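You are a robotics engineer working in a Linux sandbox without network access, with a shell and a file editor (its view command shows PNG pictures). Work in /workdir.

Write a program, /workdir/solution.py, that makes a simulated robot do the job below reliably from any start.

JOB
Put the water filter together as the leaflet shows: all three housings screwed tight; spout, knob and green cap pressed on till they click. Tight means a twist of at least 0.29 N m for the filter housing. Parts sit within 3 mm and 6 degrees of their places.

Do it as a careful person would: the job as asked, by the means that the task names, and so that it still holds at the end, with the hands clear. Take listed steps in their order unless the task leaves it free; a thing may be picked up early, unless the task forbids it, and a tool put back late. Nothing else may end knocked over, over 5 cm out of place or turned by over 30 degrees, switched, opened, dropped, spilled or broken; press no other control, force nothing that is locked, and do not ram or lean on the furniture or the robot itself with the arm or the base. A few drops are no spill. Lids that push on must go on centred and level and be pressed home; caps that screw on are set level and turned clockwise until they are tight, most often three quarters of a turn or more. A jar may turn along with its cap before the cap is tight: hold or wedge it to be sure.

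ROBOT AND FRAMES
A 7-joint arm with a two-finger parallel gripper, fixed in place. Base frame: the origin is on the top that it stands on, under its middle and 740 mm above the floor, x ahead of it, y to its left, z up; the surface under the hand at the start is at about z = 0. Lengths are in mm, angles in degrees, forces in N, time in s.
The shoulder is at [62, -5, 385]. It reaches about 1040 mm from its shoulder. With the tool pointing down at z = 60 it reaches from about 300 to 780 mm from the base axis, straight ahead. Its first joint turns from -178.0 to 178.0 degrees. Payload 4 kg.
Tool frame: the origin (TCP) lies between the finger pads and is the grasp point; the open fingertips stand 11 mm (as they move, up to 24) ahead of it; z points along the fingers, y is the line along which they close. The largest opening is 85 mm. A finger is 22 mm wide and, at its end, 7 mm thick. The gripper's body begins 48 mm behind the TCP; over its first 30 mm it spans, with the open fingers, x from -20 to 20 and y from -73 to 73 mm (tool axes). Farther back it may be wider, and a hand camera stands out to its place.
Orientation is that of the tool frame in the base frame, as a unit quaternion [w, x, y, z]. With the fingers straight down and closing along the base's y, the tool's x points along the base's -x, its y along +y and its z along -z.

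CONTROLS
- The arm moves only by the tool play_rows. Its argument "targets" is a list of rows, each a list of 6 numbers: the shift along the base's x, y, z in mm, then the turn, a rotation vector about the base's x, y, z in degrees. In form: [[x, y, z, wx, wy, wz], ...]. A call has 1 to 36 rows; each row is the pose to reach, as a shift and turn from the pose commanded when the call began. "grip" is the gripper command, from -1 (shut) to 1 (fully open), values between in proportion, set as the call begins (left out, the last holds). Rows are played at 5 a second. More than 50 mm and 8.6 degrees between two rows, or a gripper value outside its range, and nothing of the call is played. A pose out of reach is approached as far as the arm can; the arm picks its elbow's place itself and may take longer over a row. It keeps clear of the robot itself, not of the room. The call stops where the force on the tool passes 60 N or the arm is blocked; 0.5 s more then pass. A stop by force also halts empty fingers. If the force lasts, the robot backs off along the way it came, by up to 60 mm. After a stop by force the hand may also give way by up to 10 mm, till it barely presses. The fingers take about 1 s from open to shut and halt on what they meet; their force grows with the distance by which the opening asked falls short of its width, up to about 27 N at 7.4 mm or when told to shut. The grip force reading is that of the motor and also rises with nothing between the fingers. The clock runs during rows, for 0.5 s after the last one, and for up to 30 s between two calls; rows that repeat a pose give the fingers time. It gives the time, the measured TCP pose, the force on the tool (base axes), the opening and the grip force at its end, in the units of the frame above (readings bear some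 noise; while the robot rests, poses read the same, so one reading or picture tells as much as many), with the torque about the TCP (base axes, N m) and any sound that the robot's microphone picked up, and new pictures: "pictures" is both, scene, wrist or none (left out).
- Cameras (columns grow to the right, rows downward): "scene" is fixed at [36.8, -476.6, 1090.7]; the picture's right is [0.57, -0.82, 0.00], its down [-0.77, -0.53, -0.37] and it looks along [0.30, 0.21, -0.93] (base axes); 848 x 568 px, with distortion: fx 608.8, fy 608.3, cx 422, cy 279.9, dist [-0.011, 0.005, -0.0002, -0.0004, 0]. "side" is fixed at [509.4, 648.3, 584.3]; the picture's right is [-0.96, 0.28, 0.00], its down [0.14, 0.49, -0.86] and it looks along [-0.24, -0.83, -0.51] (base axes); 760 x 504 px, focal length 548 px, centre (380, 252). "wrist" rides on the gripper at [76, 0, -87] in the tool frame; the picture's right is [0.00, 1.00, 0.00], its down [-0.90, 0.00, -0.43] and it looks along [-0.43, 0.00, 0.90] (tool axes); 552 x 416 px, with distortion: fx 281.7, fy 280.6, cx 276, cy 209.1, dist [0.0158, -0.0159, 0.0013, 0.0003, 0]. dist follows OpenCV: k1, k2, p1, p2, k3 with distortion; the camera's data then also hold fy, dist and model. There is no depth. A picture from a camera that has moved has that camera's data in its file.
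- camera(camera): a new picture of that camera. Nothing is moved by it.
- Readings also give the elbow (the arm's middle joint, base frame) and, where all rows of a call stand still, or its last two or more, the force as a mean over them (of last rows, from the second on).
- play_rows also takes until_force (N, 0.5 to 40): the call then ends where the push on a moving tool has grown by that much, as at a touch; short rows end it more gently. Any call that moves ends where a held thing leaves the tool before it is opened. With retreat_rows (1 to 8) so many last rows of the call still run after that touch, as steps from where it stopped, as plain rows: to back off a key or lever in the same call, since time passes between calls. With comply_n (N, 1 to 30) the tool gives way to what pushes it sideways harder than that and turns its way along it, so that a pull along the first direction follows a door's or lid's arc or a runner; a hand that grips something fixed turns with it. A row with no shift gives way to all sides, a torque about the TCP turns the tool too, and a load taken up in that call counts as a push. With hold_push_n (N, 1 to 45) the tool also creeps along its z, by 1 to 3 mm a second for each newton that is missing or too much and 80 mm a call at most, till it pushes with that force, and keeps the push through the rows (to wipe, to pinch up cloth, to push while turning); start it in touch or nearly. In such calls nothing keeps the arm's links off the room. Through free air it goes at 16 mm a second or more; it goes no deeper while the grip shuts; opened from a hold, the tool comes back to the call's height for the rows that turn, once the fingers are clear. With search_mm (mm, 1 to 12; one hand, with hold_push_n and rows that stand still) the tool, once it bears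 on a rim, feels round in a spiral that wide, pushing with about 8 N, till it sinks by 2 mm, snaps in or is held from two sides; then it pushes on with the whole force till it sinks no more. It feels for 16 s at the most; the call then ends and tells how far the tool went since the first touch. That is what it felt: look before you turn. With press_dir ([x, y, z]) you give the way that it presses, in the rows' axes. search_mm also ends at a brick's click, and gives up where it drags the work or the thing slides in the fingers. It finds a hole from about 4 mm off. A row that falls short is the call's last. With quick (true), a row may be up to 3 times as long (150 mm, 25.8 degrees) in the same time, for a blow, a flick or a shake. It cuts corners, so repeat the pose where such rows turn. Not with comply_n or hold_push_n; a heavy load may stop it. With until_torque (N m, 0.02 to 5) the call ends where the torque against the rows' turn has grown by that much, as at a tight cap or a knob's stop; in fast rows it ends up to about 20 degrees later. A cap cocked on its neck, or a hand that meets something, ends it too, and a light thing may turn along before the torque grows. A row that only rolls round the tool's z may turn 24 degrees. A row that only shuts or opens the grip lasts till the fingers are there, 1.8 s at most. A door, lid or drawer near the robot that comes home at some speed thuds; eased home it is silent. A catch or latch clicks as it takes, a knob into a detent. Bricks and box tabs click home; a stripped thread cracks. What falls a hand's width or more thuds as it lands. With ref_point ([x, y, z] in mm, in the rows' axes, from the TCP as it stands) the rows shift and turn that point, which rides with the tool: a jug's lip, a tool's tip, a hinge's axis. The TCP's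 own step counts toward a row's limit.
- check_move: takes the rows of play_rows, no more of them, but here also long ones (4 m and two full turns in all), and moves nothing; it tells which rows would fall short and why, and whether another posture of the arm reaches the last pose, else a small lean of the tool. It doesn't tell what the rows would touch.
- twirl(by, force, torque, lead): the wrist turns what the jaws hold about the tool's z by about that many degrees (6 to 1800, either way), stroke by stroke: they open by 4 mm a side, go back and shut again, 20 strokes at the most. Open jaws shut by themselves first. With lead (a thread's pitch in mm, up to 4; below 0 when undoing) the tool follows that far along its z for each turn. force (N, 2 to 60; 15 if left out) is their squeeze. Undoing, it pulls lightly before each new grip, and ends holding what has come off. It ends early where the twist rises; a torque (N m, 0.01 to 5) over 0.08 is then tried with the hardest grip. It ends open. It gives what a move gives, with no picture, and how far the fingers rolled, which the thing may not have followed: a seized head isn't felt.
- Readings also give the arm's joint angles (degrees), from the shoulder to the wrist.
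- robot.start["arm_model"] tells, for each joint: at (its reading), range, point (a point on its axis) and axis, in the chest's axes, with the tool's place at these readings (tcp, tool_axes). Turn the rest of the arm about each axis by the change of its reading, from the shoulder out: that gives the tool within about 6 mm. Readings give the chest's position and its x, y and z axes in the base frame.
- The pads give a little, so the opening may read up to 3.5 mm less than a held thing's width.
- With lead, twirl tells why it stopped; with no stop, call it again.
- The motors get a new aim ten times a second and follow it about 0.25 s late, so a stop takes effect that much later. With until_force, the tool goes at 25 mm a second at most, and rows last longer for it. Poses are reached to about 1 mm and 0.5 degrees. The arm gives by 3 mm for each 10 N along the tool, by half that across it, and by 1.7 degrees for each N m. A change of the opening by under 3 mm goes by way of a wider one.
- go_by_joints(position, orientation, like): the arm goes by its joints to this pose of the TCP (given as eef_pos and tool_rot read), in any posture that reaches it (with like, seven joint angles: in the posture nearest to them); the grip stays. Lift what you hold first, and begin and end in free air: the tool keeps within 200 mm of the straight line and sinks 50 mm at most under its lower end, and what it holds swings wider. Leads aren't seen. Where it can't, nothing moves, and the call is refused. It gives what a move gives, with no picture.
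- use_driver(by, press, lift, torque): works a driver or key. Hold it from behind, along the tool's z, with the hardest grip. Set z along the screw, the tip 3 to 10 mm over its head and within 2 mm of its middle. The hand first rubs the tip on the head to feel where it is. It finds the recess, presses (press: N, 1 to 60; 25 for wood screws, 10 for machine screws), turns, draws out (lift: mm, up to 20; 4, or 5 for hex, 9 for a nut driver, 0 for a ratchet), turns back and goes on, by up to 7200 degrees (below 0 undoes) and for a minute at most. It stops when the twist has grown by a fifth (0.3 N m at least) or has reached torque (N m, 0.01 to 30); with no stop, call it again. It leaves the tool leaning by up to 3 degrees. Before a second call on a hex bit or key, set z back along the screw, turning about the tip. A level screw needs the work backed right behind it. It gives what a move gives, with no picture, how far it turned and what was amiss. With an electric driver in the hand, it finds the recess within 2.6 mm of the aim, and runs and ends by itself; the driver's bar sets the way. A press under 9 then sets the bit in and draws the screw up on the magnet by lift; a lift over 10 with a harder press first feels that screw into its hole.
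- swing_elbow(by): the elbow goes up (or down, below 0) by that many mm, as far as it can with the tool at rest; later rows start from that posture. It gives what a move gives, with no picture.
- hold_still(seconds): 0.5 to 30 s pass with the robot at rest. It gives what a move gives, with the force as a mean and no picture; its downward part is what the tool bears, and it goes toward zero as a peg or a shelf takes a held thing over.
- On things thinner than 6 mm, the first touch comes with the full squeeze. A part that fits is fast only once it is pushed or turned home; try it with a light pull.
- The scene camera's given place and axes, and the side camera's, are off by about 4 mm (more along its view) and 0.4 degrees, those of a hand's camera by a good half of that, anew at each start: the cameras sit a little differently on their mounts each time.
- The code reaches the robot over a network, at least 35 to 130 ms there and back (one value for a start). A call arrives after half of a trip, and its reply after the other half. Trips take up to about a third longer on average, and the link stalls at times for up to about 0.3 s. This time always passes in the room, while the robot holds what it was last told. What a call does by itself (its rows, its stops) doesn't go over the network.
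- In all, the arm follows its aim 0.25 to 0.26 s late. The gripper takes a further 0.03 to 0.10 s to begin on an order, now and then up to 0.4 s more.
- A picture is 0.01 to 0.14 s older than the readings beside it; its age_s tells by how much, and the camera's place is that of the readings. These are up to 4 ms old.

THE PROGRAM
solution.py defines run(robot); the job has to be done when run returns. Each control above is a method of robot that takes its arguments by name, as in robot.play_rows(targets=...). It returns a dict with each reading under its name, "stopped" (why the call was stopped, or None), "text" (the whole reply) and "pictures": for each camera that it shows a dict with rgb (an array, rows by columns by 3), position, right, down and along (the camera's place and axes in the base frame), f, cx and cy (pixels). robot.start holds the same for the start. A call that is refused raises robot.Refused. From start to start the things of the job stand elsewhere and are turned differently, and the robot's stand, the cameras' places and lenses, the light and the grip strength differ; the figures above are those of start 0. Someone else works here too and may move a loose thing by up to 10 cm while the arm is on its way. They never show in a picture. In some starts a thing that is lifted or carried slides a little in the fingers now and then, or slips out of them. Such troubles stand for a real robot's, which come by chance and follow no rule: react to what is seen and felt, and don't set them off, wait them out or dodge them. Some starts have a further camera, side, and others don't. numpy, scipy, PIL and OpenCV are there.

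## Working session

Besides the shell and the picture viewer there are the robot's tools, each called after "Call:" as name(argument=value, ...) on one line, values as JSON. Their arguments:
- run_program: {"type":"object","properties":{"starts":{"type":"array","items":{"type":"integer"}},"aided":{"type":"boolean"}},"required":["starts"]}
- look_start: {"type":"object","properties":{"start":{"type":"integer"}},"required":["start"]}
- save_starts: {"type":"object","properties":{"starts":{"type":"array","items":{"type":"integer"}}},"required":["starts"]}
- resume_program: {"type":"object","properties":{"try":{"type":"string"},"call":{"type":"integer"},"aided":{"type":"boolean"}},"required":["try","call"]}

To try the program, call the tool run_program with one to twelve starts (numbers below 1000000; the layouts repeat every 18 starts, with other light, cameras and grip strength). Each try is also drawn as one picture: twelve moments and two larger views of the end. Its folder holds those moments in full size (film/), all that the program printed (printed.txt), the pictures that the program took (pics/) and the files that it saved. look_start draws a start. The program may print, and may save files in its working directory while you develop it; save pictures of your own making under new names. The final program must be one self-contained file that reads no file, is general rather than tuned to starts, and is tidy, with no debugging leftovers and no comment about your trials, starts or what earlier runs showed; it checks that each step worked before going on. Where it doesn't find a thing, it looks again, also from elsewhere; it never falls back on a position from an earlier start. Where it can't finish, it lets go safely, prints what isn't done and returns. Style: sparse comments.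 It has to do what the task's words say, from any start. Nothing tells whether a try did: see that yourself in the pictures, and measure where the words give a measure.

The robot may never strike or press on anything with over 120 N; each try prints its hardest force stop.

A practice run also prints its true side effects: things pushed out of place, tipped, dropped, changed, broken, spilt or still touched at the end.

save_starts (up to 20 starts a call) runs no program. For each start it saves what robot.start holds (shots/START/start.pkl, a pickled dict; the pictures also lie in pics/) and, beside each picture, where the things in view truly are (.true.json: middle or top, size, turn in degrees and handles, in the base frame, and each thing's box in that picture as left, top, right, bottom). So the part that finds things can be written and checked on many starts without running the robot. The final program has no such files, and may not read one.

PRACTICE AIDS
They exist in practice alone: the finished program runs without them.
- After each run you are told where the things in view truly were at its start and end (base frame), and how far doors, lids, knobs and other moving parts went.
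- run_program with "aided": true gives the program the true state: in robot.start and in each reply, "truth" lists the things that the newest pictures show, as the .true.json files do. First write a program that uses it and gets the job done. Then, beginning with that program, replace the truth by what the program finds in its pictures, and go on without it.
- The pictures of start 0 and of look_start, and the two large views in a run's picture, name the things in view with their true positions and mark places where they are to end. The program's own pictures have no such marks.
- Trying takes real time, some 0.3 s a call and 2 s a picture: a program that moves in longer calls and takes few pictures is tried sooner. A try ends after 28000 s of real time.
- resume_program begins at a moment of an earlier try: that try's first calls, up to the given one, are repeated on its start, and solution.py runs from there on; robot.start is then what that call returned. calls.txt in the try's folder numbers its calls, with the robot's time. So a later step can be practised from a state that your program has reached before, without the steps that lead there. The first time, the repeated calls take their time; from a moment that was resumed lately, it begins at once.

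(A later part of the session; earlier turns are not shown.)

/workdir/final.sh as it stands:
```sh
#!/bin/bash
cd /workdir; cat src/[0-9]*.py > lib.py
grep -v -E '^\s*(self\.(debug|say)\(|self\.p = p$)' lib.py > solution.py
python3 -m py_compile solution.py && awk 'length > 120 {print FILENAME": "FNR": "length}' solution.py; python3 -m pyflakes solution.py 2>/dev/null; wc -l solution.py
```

```bash
cd /workdir && cat src/90_job.py
```

```text
# ---------------------------------------------------------------- handling the parts

YAWS = np.arange(0, 360, 10)
NO_GOOD = 1e4
Grasp = collections.namedtuple('Grasp', 'cost T posture opening hold firm')


class Handler(Looker):
    """Picks parts up, carries them and puts them down."""

    def ease(self, poses, width, opening, rise, but):
        """What it costs to work at each of the tool poses, coming from rise above them, and the postures there."""
        scene, arm = self.scene, self.arm
        cost, postures = np.full(len(poses), NO_GOOD), np.zeros((len(poses), 7))
        tilt = np.degrees(np.arccos(np.clip(-poses[:, 2, 2], -1, 1)))
        good = (tilt < 56) & (np.abs(poses[:, 2, 1]) < 0.2)
        good[good] = room_to_spare(hand_spheres(width), poses[good], scene.floors()) > 0.3
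        poses, solids = poses[good], scene.solids(but) + ROBOT_BODY
        if not len(poses):
            return cost, postures
        low, spare = arm.solve(poses)
        high, spare_high = arm.solve(shift(z=rise) @ poses, low)
        spare = np.minimum(spare, spare_high)
        room, free = (np.min([room_to_spare(hand_spheres(gap, care), shift(z=up) @ poses, solids)
                              for gap, up in states], 0)
                      for care, states in ((0.3, [(width, 0), (opening, 0), (opening, rise / 3)]),
                                           (1.0, [(opening, 4), (opening, rise)])))
        links = np.minimum(*(arm.room(q, scene.solids(but)) for q in (low, high)))
        free = np.minimum(free, links)
        cost[good] = (tilt[good] + 60 * np.abs(poses[:, 2, 1]) + 2 * np.maximum(15 - spare, 0)
                      + 0.02 * np.abs(low - self.joints).max(1)
                      + 8 * np.maximum(2.5 - room, 0) + 8 * np.maximum(6 - free, 0) + 0.2 * np.maximum(25 - free, 0)
                      + NO_GOOD * ((spare < 0) | (np.minimum(room, links) < 0.4)))
        postures[good] = low
        return cost, postures

    def plan_grasp(self, part, goals, entry):
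        """The best grasp on a part with which it can also be put at one of the goals, if there is any."""
        kind, best = part.kind, Grasp(NO_GOOD / 2, *[None] * 5)
        upright = max(lean_of(part.T), lean_of(goals[0])) < 8
        pitches = np.arange(-45, 46, 7.5) if upright else np.arange(-180, 180, 7.5)
        sides, spins = ((0, 180, 90, 270), [0]) if kind is SPOUT else ([0], YAWS)
        turns = np.array([pointing(side, pitch) for side in sides for pitch in pitches])
        spins = np.array([turn(Z, spin) for spin in spins])
        for rank, (height, depth, *across) in enumerate(kind.grips):
            if best.cost <= 20 * rank:
                break
            tools = np.concatenate([shift(z=height) @ turns @ shift(x, 0, depth - fingertip(kind.width))
                                    for x in np.outer(across, [1, -1]).ravel().tolist() or [0]])
            tools = tools[room_to_spare(hand_spheres(kind.width + 4, 0.3), tools, kind.blocks) > 0.5]
            there = self.ease((goals[:, None] @ tools).reshape(-1, 4, 4), kind.width, kind.width + 8, entry + 25, part)
            there = there[0].reshape(len(goals), -1).min(0) + 20 * rank
            if kind is SPOUT:
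                there += 60 * (tools[:, 0, 0] > 0.5)  # The arch would hide the foot from the camera.
            tools, there = tools[there < NO_GOOD / 2], there[there < NO_GOOD / 2]
            poses = (part.T @ spins[:, None] @ tools).reshape(-1, 4, 4)
            failures = part.failures(poses)
            for extra, spread in ((0, 16), (25, 8)):
                if len(tools) and best.cost > extra + there.min():
                    cost, postures = self.ease(poses, kind.width, kind.width + spread, 60, part)
                    cost += np.tile(there, len(spins)) + extra + 50 * failures + NO_GOOD * (failures > 2)
                    k = cost.argmin()
                    if cost[k] < best.cost:
                        best = Grasp(cost[k], poses[k], postures[k], kind.width + spread, inv(tools[k % len(tools)]),
                                     firm=kind is not RING or rank == 0)
        return None if best.T is None else best

    def above(self, T, posture, height):
        T = shift(z=height) @ T
        self.go(T, self.arm.solve(T, posture)[0][0])

    def gripping(self, kind):
        return max(kind.width - 6, self.opening + 0.6) < self.gap < kind.width + 4

    def take_hold(self, part, grasp):
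        kind, scene = part.kind, self.scene
        self.grip(grasp.opening)
        top = apply(part.T, kind.points)[:, 2].max()
        self.above(grasp.T, grasp.posture, top + 22 - apply(grasp.T, Z * fingertip(grasp.opening))[2])
        view = self.picture()
        fit = Fit([view], kind, part.T, (3, 3, 0, 0, 0, 3 * (lean_of(part.T) % 175 > 20)), scene.screens(part),
                  shift(*part.middle), (10, 6, 3, 2))
        self.debug('hover', part, fit, [view])
        if fit.score < 0.4:
            part.lost = True
            raise Trouble(f'the {kind.name} is not where it was')
        T = fit.T @ inv(part.T) @ grasp.T
        part.T = fit.T
        self.line(shift(z=self.aim[2, 3] - T[2, 3]) @ T)
        part.lost = True
        part.failed_grasps.append(T)
        if self.touch(shift(z=3) @ T, 6, 5):
            raise Trouble(f'the fingers met something beside the {kind.name}')
        self.settle(T)
        flat = kind is RING and room_to_spare(hand_spheres(kind.width), T, scene.floors())[0] < 2.5
        if flat:  # Only fingertips that touch the floor catch it.
            self.grip(kind.width + 5)
            self.lower(T, 3, 5, 0.6)
        self.grip(0 if grasp.firm and not flat else kind.width - 2.3)  # A hard squeeze pops a ring off the fingertips.
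        self.say(f'shut firm {grasp.firm} flat {flat} hold {np.round(grasp.hold[:3, 3], 1)} tilt {180 - lean_of(T):.0f} cost {grasp.cost:.0f}')
        if not self.gripping(kind):
            self.grip(grasp.opening)
            raise Trouble(f'the {kind.name} was missed')
        self.held, self.hold, part.lost = part, grasp.hold, False

    def draw_out(self):
        """Draws the held part out from under whatever overhangs it."""
        solids, spheres = self.scene.solids(self.held), self.spheres() * [1, 1, 1, 1, 0]

        def room(d, spheres):
            poses = [shift(*d + up * Z) @ self.aim for up in (15, 30, 45)] + [shift(*d / 2 + 8 * Z) @ self.aim]
            return room_to_spare(spheres, poses, solids).min()

        if lean_of(self.held.T) > 45 and room(np.zeros(3), spheres[-len(self.held.kind.points):]) < -3:
            self.touch(shift(*max(circle(45, 3, 16), key=lambda d: room(d, spheres))) @ self.aim, 6, 4)

    def pick(self, part, grasp):
        self.take_hold(part, grasp)
        self.draw_out()
        if BASE_BLOCKS[0].at(self.scene.base).distance(part.middle * [1, 1, 0]) > 0:
            self.rise(45, 15)
        elif self.touch(shift(z=110 if part.kind is HOUSING else 45) @ self.aim, 9, 4):
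            self.line(grasp.T, 5)
            self.release()
            part.lost = True
            raise Trouble(f'the {part.kind.name} is stuck on the base')
        part.failed_grasps.clear()

    def measure_hold(self, view):
        """Sees whether the part has slid in the fingers, and takes note of it. Tells whether it has."""
        kind, T = self.held.kind, self.pose @ self.hold
        if not self.gripping(kind):
            raise Trouble(f'the {kind.name} slipped out of the fingers')
        pads = self.pose @ shift(z=fingertip(kind.width) - 8)
        offsets = grid((-14, 14.1), (-14, 24.1), 2).reshape(-1, 3) @ pads[:3, [0, 2, 1]].T
        squat = kind in (CAP, KNOB, STOPPER)  # Their lean does not show, and pressing rights it.
        leeway = (2, 0.4, 1) if squat else (2, 0.4, 1, 3, 4) if kind is RING else (3, 0.4, 3, 0.5, 3)
        fits = []
        for angle in [0] if squat else np.arange(-30, 31, 3):
            turned = pads @ turn(Y, angle) @ inv(pads) @ T
            like = likeness([view], kind, turned, offsets, ()) - 0.004 * np.linalg.norm(offsets, axis=1)
            fits += [Fit([view], kind, guess, leeway, axes=pads, reaches=(12, 8, 5, 3, 2))
                     for guess in (turned, shift(*offsets[like.argmax()]) @ turned)]
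        slid = max(fits, key=lambda fit: fit.score + 0.3 * likeness([view], kind, fit.T, np.zeros((1, 3)), ())[0]
                   - 0.002 * angle_between(fit.T[:3, 2], T[:3, 2])
                   - 0.012 * np.linalg.norm(apply(fit.T @ inv(T), pads[:3, 3]) - pads[:3, 3]))
        same = Fit([view], kind, T, (0.3, 0.3, 0.3, 0.2, 0.2), axes=pads, reaches=(3, 2))
        self.debug('held', self.held, slid, [view], f'same {same.score:.2f}')
        way = np.linalg.norm(apply(slid.T - T, kind.points), axis=1).max()
        if slid.score < same.score + 0.12 or way < (1.2 if kind is RING else 2.5):
            return False
        self.hold = inv(self.pose) @ slid.T
        self.say(f'SLID {np.round((slid.T - T)[:3, 3], 1)}')
        return True

    def carry(self, goals, height, slack=0):
        """Brings the held part over one of the goals. Gives the tool pose that puts it there, and a view."""
        part, kind = self.held, self.held.kind
        for _ in range(4):
            poses = goals @ inv(self.hold)
            cost, postures = self.ease(shift(z=slack) @ poses, kind.width, kind.width + 8, height - slack, part)
            if cost.min() > NO_GOOD / 2:
                raise NoWay(f'the {kind.name} is held awkwardly')
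            self.above(poses[cost.argmin()], postures[cost.argmin()], height)
            view = self.picture()
            if not self.measure_hold(view):
                return poses[cost.argmin()], view
        raise Trouble(f'the {kind.name} keeps sliding in the fingers')

    def lower(self, T, force, beyond, step):
        """Lowers the tool until it pushes with that force. Gives its height over T."""
        self.touch(shift(z=T[2, 3] - beyond - self.aim[2, 3]) @ self.aim, force, step)
        self.say(f'lowered {force}: {np.round((self.pose - T)[:3, 3], 1)}')
        return self.pose[2, 3] - T[2, 3]

    def lead_in(self, T, entry):
        """Lowers the held part onto a peg or into a hole, feeling for it if need be. Tells whether it went in."""
        self.settle(shift(z=entry + 4) @ T)
        height = self.lower(T, 3, 1, 1.2)
        if 0.55 * entry < height < entry + 3.5:
            self.play([self.aim] * 8, hold_push_n=8, search_mm=4, press_dir=[0, 0, -1])
            self.aim = self.pose
            height = self.pose[2, 3] - T[2, 3]
            self.say(f'felt: {np.round((self.pose - T)[:3, 3], 1)}')
        return height < 0.55 * entry

    def release(self):
        part, self.held = self.held, None
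        part.T = self.pose @ self.hold
        self.grip(part.kind.width + 8)
        if part.kind is SPOUT:
            self.line(self.aim @ shift(z=-60), 20)
        else:
            self.rise(45)

    def rests(self, part, *turns, away=None):
        """Poses at a free spot for a part turned in these ways."""
        kind = part.kind
        if kind is SPOUT and lean_of(turns[0]) < 1:
            return np.array([shift(*self.scene.stand[:3, 3]) @ turn(Z, yaw) for yaw in YAWS])
        spot = shift(*self.scene.free_spot(part, self.arm.foot, away))
        return np.array([spot @ turn(Z, yaw) @ grounded(kind, T, Z * kind.height / 2) for T in turns for yaw in YAWS])

    def beds(self, part):
        """Poses on its side at a free spot, from which a part is easily stood up."""
        kind = part.kind
        goals = self.rests(part, *(turn(X if kind is SPOUT else Y, lean) for lean in (90, -90)), away=part)
        tools = np.array([shift(z=kind.height / 2) @ pointing(side, 45) @ shift(z=-fingertip(kind.width))
                          for side in (0, 90, 180, 270)])
        cost = self.ease((goals[:, None] @ tools).reshape(-1, 4, 4), kind.width, kind.width + 16, 60, part)[0]
        cost = cost.reshape(len(goals), -1).min(1)
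        return goals[cost < cost.min() + 15]

    def set_down(self, goals):
        part = self.held
        T, _ = self.carry(goals, 38, 12)
        if part.kind is SPOUT and lean_of(goals[0]) < 1:
            if not self.lead_in(T, 20):
                self.rise(25)
                raise Trouble('the spout did not go onto its stand')
        else:
            self.lower(T, 3, 6, 2)
        self.release()
        part.upset = True
        self.inspect(part)

    def move(self, part, goals):
        """Puts a loose part at one of the goals. Tells whether there was a way to."""
        grasp = self.plan_grasp(part, goals, 15)
        if grasp:
            self.say(f'MOVE {part.kind.name} from lean {lean_of(part.T):.0f} to {lean_of(goals[0]):.0f} cost {grasp.cost:.0f}')
            self.pick(part, grasp)
            self.set_down(goals)
        return grasp is not None

    def drag(self, part):
        """Draws a part a little way toward more room, with the shut fingertips on it. Tells whether there was a way."""
        scene, kind = self.scene, part.kind
        ways = circle(45, 0, 24)
        spot = scene.on_floor(part.middle[None])
        way = ways[sum(scene.crowding(spot + s * ways, part, self.arm.foot) for s in (0.3, 0.6, 1)).argmin()]
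        thickness = kind.width if 50 < lean_of(part.T) < 130 else kind.height
        top = part.middle + Z * thickness / 2
        poses = np.array([shift(*top) @ pointing(yaw, tilt) @ shift(-7 * np.sign(tilt), 0, -fingertip(0) - 2)
                          for yaw in YAWS for tilt in range(-45, 46, 15)])
        cost, postures = self.ease(poses, 0, 0, 60, part)
        cost += self.ease(shift(*way) @ poses, 0, 0, 45, part)[0]
        if cost.min() > NO_GOOD / 2 or top[2] > 70:
            return False
        self.say(f'DRAG {kind.name} {np.round(way)} cost {cost.min():.0f}')
        self.grip(0)
        self.above(poses[cost.argmin()], postures[cost.argmin()], 50)
        part.lost = part.upset = True
        self.lower(poses[cost.argmin()], 3, 25, 1.5)
        start = self.aim
        self.touch(shift(*way - 1.5 * Z * (kind is not RING)) @ self.aim, 12, 3)
        part.T = shift(*(self.aim - start)[:2, 3]) @ part.T
        self.rise(50)
        return True

    def rearrange(self, part):
        """Stands a part up, or lays it where that is easier, or clears the room around it."""
        moves = [(part, self.rests(part, HERE))] + ([] if part.kind is RING else [(part, self.beds(part))])
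        moves += [(other, self.rests(other, HERE, away=part)) for other in self.scene.neighbours(part)
                  if other.kind not in (RING, SPOUT)]
        if not any(self.move(*move) for move in moves) and not self.drag(part):
            part.lost = True
            raise Trouble(f'the {part.kind.name} is out of reach')

    def put_aside(self):
        """Puts the held part down upright, or else as it is held."""
        part = self.held
        try:
            self.set_down(self.rests(part, HERE))
        except NoWay:
            self.set_down(self.rests(part, self.aim @ self.hold))


# ---------------------------------------------------------------- the job

class Seat:
    """Where a part's foot is put on the base, from how far above that it is led in, and how far it sinks afterwards."""

    def __init__(self, kind, x, y, z, entry, push=0, clicks=False, sink=0):
        self.kind, self.place, self.entry = kind, shift(x, y, z), entry
        self.push, self.clicks, self.sink = push, clicks, sink

    def goals(self, base):
        return np.array([base @ self.place @ turn(Z, yaw) for yaw in ([0] if self.kind is SPOUT else YAWS)])

    def home(self, base):
        return base @ self.place @ shift(z=-self.sink)

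    def perches(self, base):
        """Poses in which a part may have stuck on its way home; a ring may hang on the rim of its neck."""
        if self.kind is RING:
            return [self.home(base) @ turn(Z, yaw) @ shift(27) @ turn(Y, 14) @ shift(-25) for yaw in range(0, 360, 45)]
        return [shift(z=up) @ self.home(base) for up in (4, 8)]


SEATS = [Seat(CAP, -65, -44, DECK, 9, 17, True), Seat(KNOB, 122, -36, DECK, 10, 17, True),
         *(Seat(RING, *neck, DECK + 6.5, 6, sink=6.5) for neck in NECKS),
         *(Seat(kind, *neck, DECK, 18, 10) for kind, neck in zip(CARTRIDGES, NECKS)),
         *(Seat(STOPPER, *neck, 125.3, 7, 12) for neck in NECKS),
         *(Seat(HOUSING, *neck, 52, 90, 4, sink=7.5) for neck in NECKS),
         Seat(SPOUT, 126, 30, DECK, 18, 17, True)]


def upright_over(T, yaw):
    """The tool pose in which a housing at T is screwed."""
    height, depth = HOUSING.grips[0]
    return shift(*T[:3, 3]) @ shift(z=height) @ pointing(yaw) @ shift(z=depth - fingertip(HOUSING.width))


class Fitter(Handler):
    """Fits the parts in the leaflet's order."""

    def open_seats(self):
        taken = [part.seat for part in self.scene.parts] if self.scene else []
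        return [seat for seat in SEATS if seat not in taken]

    def base_has_moved(self, seat, view):
        scene = self.scene
        fit = Fit([view], BASE, scene.base, (3, 3, 0, 0, 0, 1.5), scene.screens(BASE), reaches=(10, 6, 3, 2))
        self.debug('base', None, fit, [view])
        return fit.seen > 0.12 and (fit.score < 0.5 or np.linalg.norm(apply(fit.T - scene.base, seat.place[:3, 3])) > 2)

    def press(self, seat, T):
        """Presses the held part down, and tells whether it went home."""
        height = self.lower(T, seat.push, 14, 0.6)
        if seat.kind in (CAP, KNOB):
            self.release()
            if self.sound != 'snap':
                self.poke(seat)
        return self.sound == 'snap' if seat.clicks else -5 < height < 0.55 * seat.entry

    def poke(self, seat):
        """Presses on a cap or knob with the shut fingertips, as it may slide in their grip before it clicks."""
        self.grip(0)
        edge = -np.clip(200 * self.aim[2, 0], -10, 10)
        top = apply(seat.home(self.scene.base), Z * seat.kind.height)
        T = shift(*top - apply(self.aim, (edge, 0, fingertip(0)))) @ self.aim
        self.line(shift(z=10) @ T, 10)
        self.lower(T, 22, 16, 0.8)
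        self.rise(45)

    def press_on(self, seat, T):
        """Leads the held part in and presses it home. Tells whether that worked."""
        self.sound = None
        return self.lead_in(T, seat.entry) and self.press(seat, T)

    def set_on_neck(self, T):
        """Lowers a housing over its cartridge. Tells whether it came down onto the neck."""
        if self.touch(shift(z=12) @ T, 4, 3):
            return False
        self.settle(shift(z=7) @ T)
        return self.lower(T, 4, 6, 1) < 4.5

    def screw_down(self, part, seat):
        """Screws a housing that stands on its neck tight."""
        self.held = None
        part.T, part.lost, part.upset = self.scene.base @ seat.place, True, True
        self.grip(HOUSING.width + 12)
        T = upright_over(part.T, heading(-self.aim[:3, 0]))
        self.line(T, 10)
        self.settle(T)
        for _ in range(4):
            self.twirl(part, by=720, torque=0.4, lead=3)
            if self.stopped:
                break
        tight = 'torque asked for' in self.stopped
        if tight and part.turned < 600:  # Tight too soon: it is cocked.
            self.twirl(part, by=-part.turned - 180, lead=-3)
            tight, part.turned = False, 0
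        self.grip(HOUSING.width + 12)
        self.rise(45)
        if not tight:
            raise Trouble('a housing did not come tight')

    def twirl(self, part, **options):
        self.note(self.robot.twirl(force=25, **options))
        self.aim = self.pose
        part.turned += self.reply['fingers rolled']
        self.say(f'twirl: {np.round(self.pose[:3, 3], 1)} {self.reply.get("fingers rolled")} q4 {self.joints[3]}')

    def insert(self, seat):
        """Puts the held part on its seat."""
        part, kind, scene = self.held, seat.kind, self.scene
        part.turned = 0
        for attempt in range(3):
            T, view = self.carry(seat.goals(scene.base), seat.entry + 20, 4 * (kind is RING))
            if attempt == 1 or self.base_has_moved(seat, view):
                self.measure_base(seat.place[0, 3] / 2)
                T, view = self.carry(seat.goals(scene.base), seat.entry + 20, 4 * (kind is RING))
            if kind is RING:
                self.settle(shift(z=seat.entry + 4) @ T)
                self.lower(T, 3, 0, 1.5)
                return
            if self.set_on_neck(T) if kind is HOUSING else self.press_on(seat, T):
                return
            if not self.held:
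                part.lost = part.upset = True
                break
            self.rise(T[2, 3] + seat.entry + 20 - self.aim[2, 3], 15)
        self.review()
        raise Trouble(f'the {kind.name} did not go on')

    def finish(self, part, seat):
        """Screws the part tight or lets go of it, and sees that it sits right."""
        kind, scene = part.kind, self.scene
        self.sound = None
        if kind is HOUSING:
            self.screw_down(part, seat)
        elif self.held:
            self.release()
        part.T, part.seat, part.lost, part.upset = seat.home(scene.base), seat, False, False
        views = self.measure_base(seat.place[0, 3] / 2) if kind is HOUSING else [self.picture()]
        sits = self.sits(part, views) or self.sits(part, self.look_round(part.middle, 230, 0.6))
        if self.sound == 'pop' or not sits:
            part.seat, part.lost, part.upset = None, True, True
            raise Trouble(f'the {kind.name} does not sit right')
        if not self.open_seats():
            self.review()

    def sits(self, part, views):
        kind, screens = part.kind, self.scene.screens(part)
        leeway = (1, 1, 1, 2, 2, 0) if kind is RING else (1, 1, 2, 0, 0, 3 * (kind is SPOUT))
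        fit = Fit(views, kind, part.T, leeway, screens)
        self.debug('seated', part, fit, views)
        if kind is RING and any(Fit(views, kind, T, leeway, screens).score > fit.score
                                for T in part.seat.perches(self.scene.base)):
            self.say('COCKED')
            return False
        off = inv(part.T) @ fit.T
        return fit.score > 0.4 and np.linalg.norm(off[:3, 3]) < 2.7 and np.linalg.norm(rotvec(off[:3, :3])) < 5

    def on_seat(self, part):
        """The seat that a loose part is at, if any."""
        return next((seat for seat in self.open_seats() if seat.kind is part.kind and np.linalg.norm(
            (self.scene.base @ seat.place)[:2, 3] - part.middle[:2]) < 20), None)

    def look_for(self, part):
        """Finds a lost part, which may have stayed on its seat or on its stand."""
        scene, seat = self.scene, self.on_seat(part)
        self.grip(85)
        if seat:
            part.T = seat.home(scene.base)
            if self.inspect(part, seat.perches(scene.base)):
                return
        elif part.kind is SPOUT:
            last, part.T = part.T, scene.stand
            if self.inspect(part):
                return
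            part.T, part.upset = last, True
        self.find_again(part)

    def elbow_room(self, shifts):
        """How far the elbow can still bend over the nearest housing, with the base shifted by each of the shifts."""
        poses = [shift(*d) @ upright_over(seat.home(self.scene.base), 0)
                 for d in shifts for seat in SEATS if seat.kind is HOUSING]
        return self.arm.high[3] - self.arm.solve(poses)[0][:, 3].reshape(len(shifts), -1).max(1)

    def slide_base(self):
        """Slides the base outward by its middle neck, so that the hand can stand upright on every housing."""
        scene = self.scene
        self.measure_base()
        footprint = apply(scene.base, grid((-155, 156), (-65, 86), 10, 10).reshape(-1, 3))

        def meets(d, solids):
            return any(solid.distance(footprint + d).min() < min(8, solid.distance(footprint).min() - 1)
                       for solid in solids)

        shifts = grid((-100, 101), (-100, 101), 4).reshape(-1, 3)
        shifts = sorted(shifts[self.elbow_room(shifts) > 2.4], key=np.linalg.norm)
        d = next((d for d in shifts if not meets(d, scene.fixtures(BASE))), None)
        if d is None:
            raise Hopeless('the base stands too near the robot')
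        for part in scene.parts:
            if meets(d, part.solids()):
                scene.base = shift(*d) @ scene.base
                goals = self.rests(part, HERE)
                scene.base = shift(*-d) @ scene.base
                if not self.move(part, goals):
                    raise Trouble(f'the {part.kind.name} is in the way of the base')
                return
        self.drag_base(d)

    def drag_base(self, d):
        scene = self.scene
        neck = Part(NECK, scene.base @ shift(*NECKS[1], DECK))
        grasp = self.plan_grasp(neck, np.array([neck.T]), 15)
        if not grasp:
            raise Hopeless('the base cannot be gripped')
        self.say(f'SLIDE {d} cost {grasp.cost:.0f} {np.round(grasp.posture)} tilt {lean_of(grasp.T):.0f} {self.arm.room(self.arm.solve(shift(*d) @ grasp.T, grasp.posture)[0], scene.solids())}')
        self.take_hold(neck, grasp)
        self.touch(shift(*d + 8 * unit(d)) @ self.aim, 35, 3)  # The arm gives under the friction.
        self.say(f'slid {np.round((self.pose - grasp.T)[:3, 3], 1)}')
        scene.move_base(shift(*(self.pose - grasp.T)[:2, 3]) @ scene.base)
        self.release()
        self.measure_base()

    def advance(self, seat):
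        """Fits a part to the seat, or else does something toward that."""
        scene = self.scene
        for part in scene.parts:
            if part.lost:
                return self.look_for(part)
        if seat is SEATS[0] and self.elbow_room([np.zeros(3)])[0] < 1.3:
            return self.slide_base()
        goals = seat.goals(scene.base)
        loose = [part for part in scene.parts if part.kind is seat.kind and not part.seat]
        part = loose[0]
        if len(loose) > 1:
            part = min(loose, key=lambda part: -NO_GOOD * (self.on_seat(part) is seat)
                       + (self.plan_grasp(part, goals, seat.entry) or [NO_GOOD])[0])
        if part.kind in (KNOB, STOPPER, SPOUT) and not part.upset and not self.inspect(part):
            raise Trouble(f'the {part.kind.name} is not where it was')
        if part.kind is SPOUT and lean_of(part.T) < 20 and part.T[2, 3] < DECK / 2:
            scene.stand = part.T
        off = inv(scene.base @ seat.place) @ part.T
        on = lean_of(off) < 8 and np.linalg.norm(off[:2, 3]) < 4 and off[2, 3] < 4.5
        if on and part.kind is RING:
            return self.finish(part, seat)
        if lean_of(part.T) < 50 and (grasp := self.plan_grasp(part, goals, seat.entry)):
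            if on:
                self.take_hold(part, grasp)
                if part.kind is SPOUT:
                    self.line(part.T @ turn(Z, -heading(off[:3, 0])) @ inv(self.hold), 8)
                self.sound = None
                self.press(seat, self.aim)
            else:
                self.pick(part, grasp)
                self.insert(seat)
            return self.finish(part, seat)
        self.rearrange(part)

    def turn_away(self):
        """Turns the arm toward straight ahead, away from the robot's camera post."""
        posture = self.joints - 15 * np.sign(self.joints[0]) * np.eye(7)[0]
        T = shift(z=max(0, 230 - self.aim[2, 3])) @ self.arm.forward(posture)[0][0]
        (self.go if self.scene else self.swing)(T, self.arm.solve(T, posture)[0][0])

    def recover(self):
        """Gets the hand free and empty."""
        if "near the robot's body" in self.stopped:
            self.turn_away()
        part = self.held
        if part and self.gripping(part.kind) and 'left the tool' not in self.stopped:
            return self.put_aside()
        if part:
            part.T, part.lost, part.upset, self.held = self.pose @ self.hold, True, True, None
            self.note(self.robot.hold_still(seconds=2))
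        self.aim = self.pose
        self.rise(max(0, min(80, 190 - self.aim[2, 3])))

    def work(self):
        troubled, tries = False, collections.Counter()
        while seats := self.open_seats():
            tries[seats[0]] += 1
            if tries[seats[0]] > 30:
                raise Hopeless(f'the {seats[0].kind.name} could not be fitted')
            try:
                if troubled:
                    self.recover()
                troubled = False
                if self.scene and self.scene.parts:
                    self.advance(seats[0])
                else:
                    self.survey()
            except (Trouble, self.robot.Refused) as trouble:
                print(f'Trying again, as {trouble}.')
                troubled = True

    def let_go(self):
        """Puts down what is held, at worst straight below the hand."""
        for _ in range(2):
            with contextlib.suppress(Trouble, self.robot.Refused):
                return self.recover()
        with contextlib.suppress(Trouble, self.robot.Refused):
            if self.held:
                self.touch(shift(z=-self.aim[2, 3]) @ self.aim, 4, 4)
                self.release()

    def withdraw(self):
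        with contextlib.suppress(Trouble, self.robot.Refused):
            if self.scene and self.scene.base is not None:
                self.look(apply(self.scene.base, Z * DECK), 450)


def run(robot):
    fitter = Fitter(robot)
    try:
        fitter.work()
    except Hopeless as reason:
        fitter.let_go()
        print(f'Giving up, as {reason}. Not fitted:', ', '.join(seat.kind.name for seat in fitter.open_seats()))
    else:
        print('The water filter is put together.')
    fitter.withdraw()
```

```bash
cd /workdir && ./final.sh && cp solution.py old/final_056.py && cp -r src old/src_056 && grep -n -E "self\.(say|debug)|truth|open\(|pickle" solution.py; head -14 solution.py
```

```text
1827 solution.py
"""Puts the water filter together as its leaflet shows. Lengths in mm, angles in degrees."""
import collections
import contextlib
import copy
import re

import cv2
import numpy as np
from scipy.spatial.transform import Rotation

X, Y, Z = np.eye(3)
HERE = np.eye(4)
```

Call:
run_program(starts=[12600,12601,12602,12603,12604,12605])

```text
start 12600: the program ran to its end; ended at 1283 s after 432 calls; force stops 0; side effects: none; picture: runs/055_start12600/film.png
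truly, at the start (base frame, mm): water filter base middle [327.0, -219.0, 29.0], turned -87.0 degrees; sealing ring middle [219.0, 226.0, 14.0], turned -90.0 degrees; sediment cartridge middle [332.0, 239.0, 50.0], turned -139.0 degrees; cartridge stopper middle [461.0, 6.0, 9.0], turned 11.0 degrees; sealing ring middle [219.0, 145.0, 14.0], turned -90.0 degrees; carbon cartridge middle [122.0, -190.0, 46.0], turned 59.0 degrees; cartridge stopper middle [308.0, 92.0, 12.0], turned -107.0 degrees; sealing ring middle [219.0, 64.0, 14.0], turned -90.0 degrees; mineral cartridge middle [402.0, 61.0, 50.0], turned 126.0 degrees; cartridge stopper middle [519.0, 61.0, 8.0], turned -2.0 degrees; filter housing middle [308.0, -598.0, 64.0], turned -24.0 degrees; filter housing middle [527.0, -487.0, 60.0], turned 166.0 degrees; filter housing middle [398.0, -596.0, 64.0], turned 167.0 degrees; filter spout middle [305.0, -505.0, 74.0], turned -90.0 degrees; flow knob middle [403.0, -691.0, 10.0], turned 132.0 degrees; vent cap middle [187.0, -577.0, 11.0], turned -133.0 degrees
truly, at the end (base frame, mm): water filter base middle [323.0, -219.0, 29.0], turned -88.0 degrees; sealing ring middle [323.0, -110.0, 42.0], turned 166.0 degrees; sediment cartridge middle [323.0, -111.0, 86.0], turned 174.0 degrees; cartridge stopper middle [329.0, -283.0, 133.0], turned -15.0 degrees; sealing ring middle [326.0, -197.0, 42.0], turned -127.0 degrees; carbon cartridge middle [326.0, -198.0, 86.0], turned 62.0 degrees; cartridge stopper middle [326.0, -198.0, 133.0], turned -114.0 degrees; sealing ring middle [330.0, -283.0, 42.0], turned -126.0 degrees; mineral cartridge middle [329.0, -283.0, 86.0], turned 128.0 degrees; cartridge stopper middle [323.0, -111.0, 133.0], turned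 -80.0 degrees; filter housing middle [329.0, -282.0, 103.0], turned 15.0 degrees; filter housing middle [323.0, -111.0, 103.0], turned -94.0 degrees; filter housing middle [326.0, -196.0, 103.0], turned -89.0 degrees; filter spout middle [348.0, -371.0, 111.0], turned -88.0 degrees; flow knob middle [281.0, -342.0, 51.0], turned -147.0 degrees; vent cap middle [267.0, -156.0, 47.0], turned -31.0 degrees
The water filter is put together.

start 12601: the program ran to its end; ended at 1293 s after 449 calls; force stops 0; side effects: none; picture: runs/055_start12601/film.png
truly, at the start (base frame, mm): water filter base middle [363.0, -123.0, 29.0], turned -95.0 degrees; sealing ring middle [219.0, 276.0, 14.0], turned -90.0 degrees; sediment cartridge middle [457.0, 229.0, 50.0], turned 75.0 degrees; cartridge stopper middle [75.0, 314.0, 8.0], turned -57.0 degrees; sealing ring middle [219.0, 195.0, 14.0], turned -90.0 degrees; carbon cartridge middle [441.0, 139.0, 50.0], turned -100.0 degrees; cartridge stopper middle [373.0, 83.0, 13.0], turned -158.0 degrees; sealing ring middle [219.0, 114.0, 14.0], turned -90.0 degrees; mineral cartridge middle [385.0, 280.0, 50.0], turned 21.0 degrees; cartridge stopper middle [312.0, 227.0, 12.0], turned -100.0 degrees; filter housing middle [408.0, -363.0, 64.0], turned -11.0 degrees; filter housing middle [186.0, -500.0, 64.0], turned 95.0 degrees; filter housing middle [394.0, -463.0, 64.0], turned -60.0 degrees; filter spout middle [269.0, -424.0, 74.0], turned -90.0 degrees; flow knob middle [191.0, -284.0, 10.0], turned -71.0 degrees; vent cap middle [525.0, -472.0, 7.0], turned -119.0 degrees
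truly, at the end (base frame, mm): water filter base middle [359.0, -122.0, 29.0], turned -95.0 degrees; sealing ring middle [372.0, -15.0, 42.0], turned -95.0 degrees; sediment cartridge middle [372.0, -15.0, 86.0], turned 70.0 degrees; cartridge stopper middle [358.0, -186.0, 133.0], turned -71.0 degrees; sealing ring middle [365.0, -101.0, 42.0], turned -132.0 degrees; carbon cartridge middle [366.0, -101.0, 86.0], turned -105.0 degrees; cartridge stopper middle [365.0, -100.0, 133.0], turned -162.0 degrees; sealing ring middle [359.0, -186.0, 42.0], turned -143.0 degrees; mineral cartridge middle [359.0, -187.0, 86.0], turned -3.0 degrees; cartridge stopper middle [373.0, -15.0, 133.0], turned 175.0 degrees; filter housing middle [372.0, -15.0, 103.0], turned 67.0 degrees; filter housing middle [358.0, -187.0, 103.0], turned 165.0 degrees; filter housing middle [365.0, -101.0, 103.0], turned -45.0 degrees; filter spout middle [368.0, -277.0, 111.0], turned -94.0 degrees; flow knob middle [304.0, -241.0, 51.0], turned -35.0 degrees; vent cap middle [311.0, -53.0, 47.0], turned -34.0 degrees
Trying again, as the stopper is not where it was.
The water filter is put together.

start 12602: the program ran to its end; ended at 1505 s after 544 calls; force stops 0; side effects: none; picture: runs/055_start12602/film.png
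truly, at the start (base frame, mm): water filter base middle [323.0, 131.0, 29.0], turned -96.0 degrees; sealing ring middle [219.0, 576.0, 14.0], turned -90.0 degrees; sediment cartridge middle [519.0, 492.0, 46.0], turned -57.0 degrees; cartridge stopper middle [540.0, 420.0, 8.0], turned -16.0 degrees; sealing ring middle [219.0, 495.0, 14.0], turned -90.0 degrees; carbon cartridge middle [404.0, 501.0, 50.0], turned -132.0 degrees; cartridge stopper middle [455.0, 215.0, 8.0], turned 155.0 degrees; sealing ring middle [219.0, 414.0, 14.0], turned -90.0 degrees; mineral cartridge middle [406.0, 589.0, 50.0], turned 123.0 degrees; cartridge stopper middle [70.0, 609.0, 8.0], turned -160.0 degrees; filter housing middle [372.0, -178.0, 64.0], turned 8.0 degrees; filter housing middle [540.0, -117.0, 60.0], turned -126.0 degrees; filter housing middle [383.0, -98.0, 64.0], turned -91.0 degrees; filter spout middle [305.0, -155.0, 74.0], turned -90.0 degrees; flow knob middle [257.0, -175.0, 14.0], turned -123.0 degrees; vent cap middle [252.0, -231.0, 11.0], turned -125.0 degrees
truly, at the end (base frame, mm): water filter base middle [322.0, 131.0, 29.0], turned -96.0 degrees; sealing ring middle [320.0, 68.0, 42.0], turned -159.0 degrees; sediment cartridge middle [338.0, 239.0, 86.0], turned -60.0 degrees; cartridge stopper middle [321.0, 67.0, 133.0], turned -121.0 degrees; sealing ring middle [328.0, 153.0, 42.0], turned 94.0 degrees; carbon cartridge middle [330.0, 153.0, 86.0], turned -97.0 degrees; cartridge stopper middle [329.0, 153.0, 133.0], turned 139.0 degrees; sealing ring middle [337.0, 239.0, 42.0], turned -95.0 degrees; mineral cartridge middle [321.0, 67.0, 86.0], turned 65.0 degrees; cartridge stopper middle [338.0, 239.0, 133.0], turned 104.0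 degrees; filter housing middle [329.0, 153.0, 103.0], turned 37.0 degrees; filter housing middle [321.0, 67.0, 103.0], turned -142.0 degrees; filter housing middle [337.0, 238.0, 103.0], turned -74.0 degrees; filter spout middle [328.0, -24.0, 111.0], turned -96.0 degrees; flow knob middle [265.0, 14.0, 51.0], turned -129.0 degrees; vent cap middle [275.0, 201.0, 47.0], turned -19.0 degrees
Trying again, as the knob is held awkwardly.
Trying again, as the knob is held awkwardly.
Trying again, as the knob is held awkwardly.
Trying again, as the stopper is not where it was.
The water filter is put together.

start 12603: the program ran to its end; ended at 1195 s after 436 calls; force stops 0; side effects: none; picture: runs/055_start12603/film.png
truly, at the start (base frame, mm): water filter base middle [309.0, -108.0, 29.0], turned -137.0 degrees; sealing ring middle [562.0, 252.0, 14.0], turned -135.0 degrees; sediment cartridge middle [517.0, -120.0, 46.0], turned 165.0 degrees; cartridge stopper middle [442.0, 368.0, 8.0], turned 74.0 degrees; sealing ring middle [505.0, 195.0, 14.0], turned -135.0 degrees; carbon cartridge middle [560.0, 18.0, 50.0], turned -121.0 degrees; cartridge stopper middle [796.0, -25.0, 8.0], turned 113.0 degrees; sealing ring middle [448.0, 137.0, 14.0], turned -135.0 degrees; mineral cartridge middle [684.0, -72.0, 46.0], turned 125.0 degrees; cartridge stopper middle [665.0, 148.0, 12.0], turned -100.0 degrees; filter housing middle [12.0, -240.0, 64.0], turned 105.0 degrees; filter housing middle [-35.0, -471.0, 60.0], turned 98.0 degrees; filter housing middle [225.0, -550.0, 60.0], turned -83.0 degrees; filter spout middle [94.0, -303.0, 74.0], turned -133.0 degrees; flow knob middle [150.0, -237.0, 14.0], turned 53.0 degrees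; vent cap middle [102.0, -354.0, 11.0], turned -90.0 degrees
truly, at the end (base frame, mm): water filter base middle [307.0, -106.0, 29.0], turned -138.0 degrees; sealing ring middle [263.0, -153.0, 42.0], turned 102.0 degrees; sediment cartridge middle [391.0, -37.0, 86.0], turned 147.0 degrees; cartridge stopper middle [390.0, -37.0, 133.0], turned 6.0 degrees; sealing ring middle [326.0, -95.0, 42.0], turned -119.0 degrees; carbon cartridge middle [327.0, -95.0, 86.0], turned -129.0 degrees; cartridge stopper middle [263.0, -152.0, 133.0], turned -175.0 degrees; sealing ring middle [391.0, -37.0, 42.0], turned -149.0 degrees; mineral cartridge middle [263.0, -153.0, 86.0], turned 107.0 degrees; cartridge stopper middle [327.0, -95.0, 133.0], turned -79.0 degrees; filter housing middle [263.0, -153.0, 103.0], turned -164.0 degrees; filter housing middle [327.0, -95.0, 103.0], turned 117.0 degrees; filter housing middle [390.0, -37.0, 103.0], turned -93.0 degrees; filter spout middle [207.0, -225.0, 111.0], turned -138.0 degrees; flow knob middle [186.0, -155.0, 51.0], turned 35.0 degrees; vent cap middle [320.0, -23.0, 47.0], turned -38.0 degrees
Trying again, as the ring is held awkwardly.
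The water filter is put together.

start 12604: the program ran to its end; ended at 1190 s after 414 calls; force stops 0; side effects: none; picture: runs/055_start12604/film.png
truly, at the start (base frame, mm): water filter base middle [317.0, -138.0, 29.0], turned -86.0 degrees; sealing ring middle [219.0, 276.0, 14.0], turned -90.0 degrees; sediment cartridge middle [370.0, 200.0, 50.0], turned -117.0 degrees; cartridge stopper middle [401.0, 290.0, 12.0], turned -59.0 degrees; sealing ring middle [219.0, 195.0, 14.0], turned -90.0 degrees; carbon cartridge middle [444.0, 3.0, 46.0], turned -32.0 degrees; cartridge stopper middle [450.0, -170.0, 8.0], turned 72.0 degrees; sealing ring middle [219.0, 114.0, 14.0], turned -90.0 degrees; mineral cartridge middle [563.0, 132.0, 46.0], turned 115.0 degrees; cartridge stopper middle [296.0, 289.0, 12.0], turned -173.0 degrees; filter housing middle [545.0, -434.0, 60.0], turned 165.0 degrees; filter housing middle [281.0, -536.0, 64.0], turned 11.0 degrees; filter housing middle [560.0, -520.0, 60.0], turned -170.0 degrees; filter spout middle [284.0, -444.0, 74.0], turned -86.0 degrees; flow knob middle [324.0, -636.0, 10.0], turned 160.0 degrees; vent cap middle [389.0, -531.0, 11.0], turned 163.0 degrees
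truly, at the end (base frame, mm): water filter base middle [316.0, -138.0, 29.0], turned -86.0 degrees; sealing ring middle [314.0, -31.0, 42.0], turned -175.0 degrees; sediment cartridge middle [314.0, -30.0, 86.0], turned -123.0 degrees; cartridge stopper middle [315.0, -30.0, 133.0], turned -128.0 degrees; sealing ring middle [320.0, -115.0, 42.0], turned -155.0 degrees; carbon cartridge middle [319.0, -115.0, 86.0], turned -38.0 degrees; cartridge stopper middle [326.0, -202.0, 133.0], turned 66.0 degrees; sealing ring middle [325.0, -202.0, 42.0], turned -125.0 degrees; mineral cartridge middle [325.0, -201.0, 86.0], turned 89.0 degrees; cartridge stopper middle [319.0, -116.0, 133.0], turned -178.0 degrees; filter housing middle [320.0, -116.0, 103.0], turned 140.0 degrees; filter housing middle [314.0, -30.0, 103.0], turned 123.0 degrees; filter housing middle [325.0, -202.0, 103.0], turned 142.0 degrees; filter spout middle [347.0, -290.0, 111.0], turned -86.0 degrees; flow knob middle [279.0, -263.0, 51.0], turned -108.0 degrees; vent cap middle [259.0, -77.0, 47.0], turned 87.0 degrees
The water filter is put together.

start 12605: the program ran to its end; ended at 1168 s after 405 calls; force stops 0; side effects: none; picture: runs/055_start12605/film.png
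truly, at the start (base frame, mm): water filter base middle [360.0, 31.0, 29.0], turned -91.0 degrees; sealing ring middle [219.0, 476.0, 14.0], turned -90.0 degrees; sediment cartridge middle [234.0, 220.0, 46.0], turned 160.0 degrees; cartridge stopper middle [359.0, 400.0, 12.0], turned 12.0 degrees; sealing ring middle [219.0, 395.0, 14.0], turned -90.0 degrees; carbon cartridge middle [318.0, 332.0, 50.0], turned -157.0 degrees; cartridge stopper middle [518.0, 368.0, 8.0], turned 155.0 degrees; sealing ring middle [219.0, 314.0, 14.0], turned -90.0 degrees; mineral cartridge middle [443.0, 227.0, 46.0], turned 142.0 degrees; cartridge stopper middle [151.0, 453.0, 8.0], turned -51.0 degrees; filter housing middle [407.0, -216.0, 64.0], turned -4.0 degrees; filter housing middle [412.0, -336.0, 64.0], turned -75.0 degrees; filter housing middle [575.0, -232.0, 60.0], turned -163.0 degrees; filter spout middle [305.0, -255.0, 74.0], turned -90.0 degrees; flow knob middle [256.0, -474.0, 10.0], turned 119.0 degrees; vent cap middle [97.0, -307.0, 7.0], turned -155.0 degrees
truly, at the end (base frame, mm): water filter base middle [359.0, 31.0, 29.0], turned -91.0 degrees; sealing ring middle [362.0, -33.0, 42.0], turned 78.0 degrees; sediment cartridge middle [367.0, 139.0, 86.0], turned 158.0 degrees; cartridge stopper middle [362.0, -33.0, 133.0], turned -18.0 degrees; sealing ring middle [364.0, 52.0, 42.0], turned -92.0 degrees; carbon cartridge middle [364.0, 54.0, 86.0], turned 131.0 degrees; cartridge stopper middle [367.0, 139.0, 133.0], turned -177.0 degrees; sealing ring middle [367.0, 139.0, 42.0], turned -133.0 degrees; mineral cartridge middle [362.0, -33.0, 86.0], turned 101.0 degrees; cartridge stopper middle [364.0, 53.0, 133.0], turned -53.0 degrees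; filter housing middle [366.0, 139.0, 103.0], turned -7.0 degrees; filter housing middle [364.0, 53.0, 103.0], turned -77.0 degrees; filter housing middle [362.0, -33.0, 103.0], turned -108.0 degrees; filter spout middle [376.0, -123.0, 111.0], turned -91.0 degrees; flow knob middle [310.0, -90.0, 51.0], turned -152.0 degrees; vent cap middle [307.0, 97.0, 47.0], turned -106.0 degrees
The water filter is put together.
```

```bash
cd /workdir && cmp solution.py old/final_056.py && echo same && ls -d runs/05[5-9]* && for d in runs/055_start*; do echo $d; grep -c -i twirl $d/calls.txt; grep -i -E "snap|click|thud|crack|pop" $d/calls.txt | head -8; done; tail -5 runs/055_start12602/calls.txt
```

```text
same
runs/055_start12600
runs/055_start12601
runs/055_start12602
runs/055_start12603
runs/055_start12604
runs/055_start12605
runs/055_start12600
6
runs/055_start12601
6
runs/055_start12602
6
runs/055_start12603
6
runs/055_start12604
6
runs/055_start12605
6
540 1491.9 s camera
541 1501.9 s go_by_joints
542 1502.0 s camera
543 1505.2 s go_by_joints
544 1505.4 s camera
```

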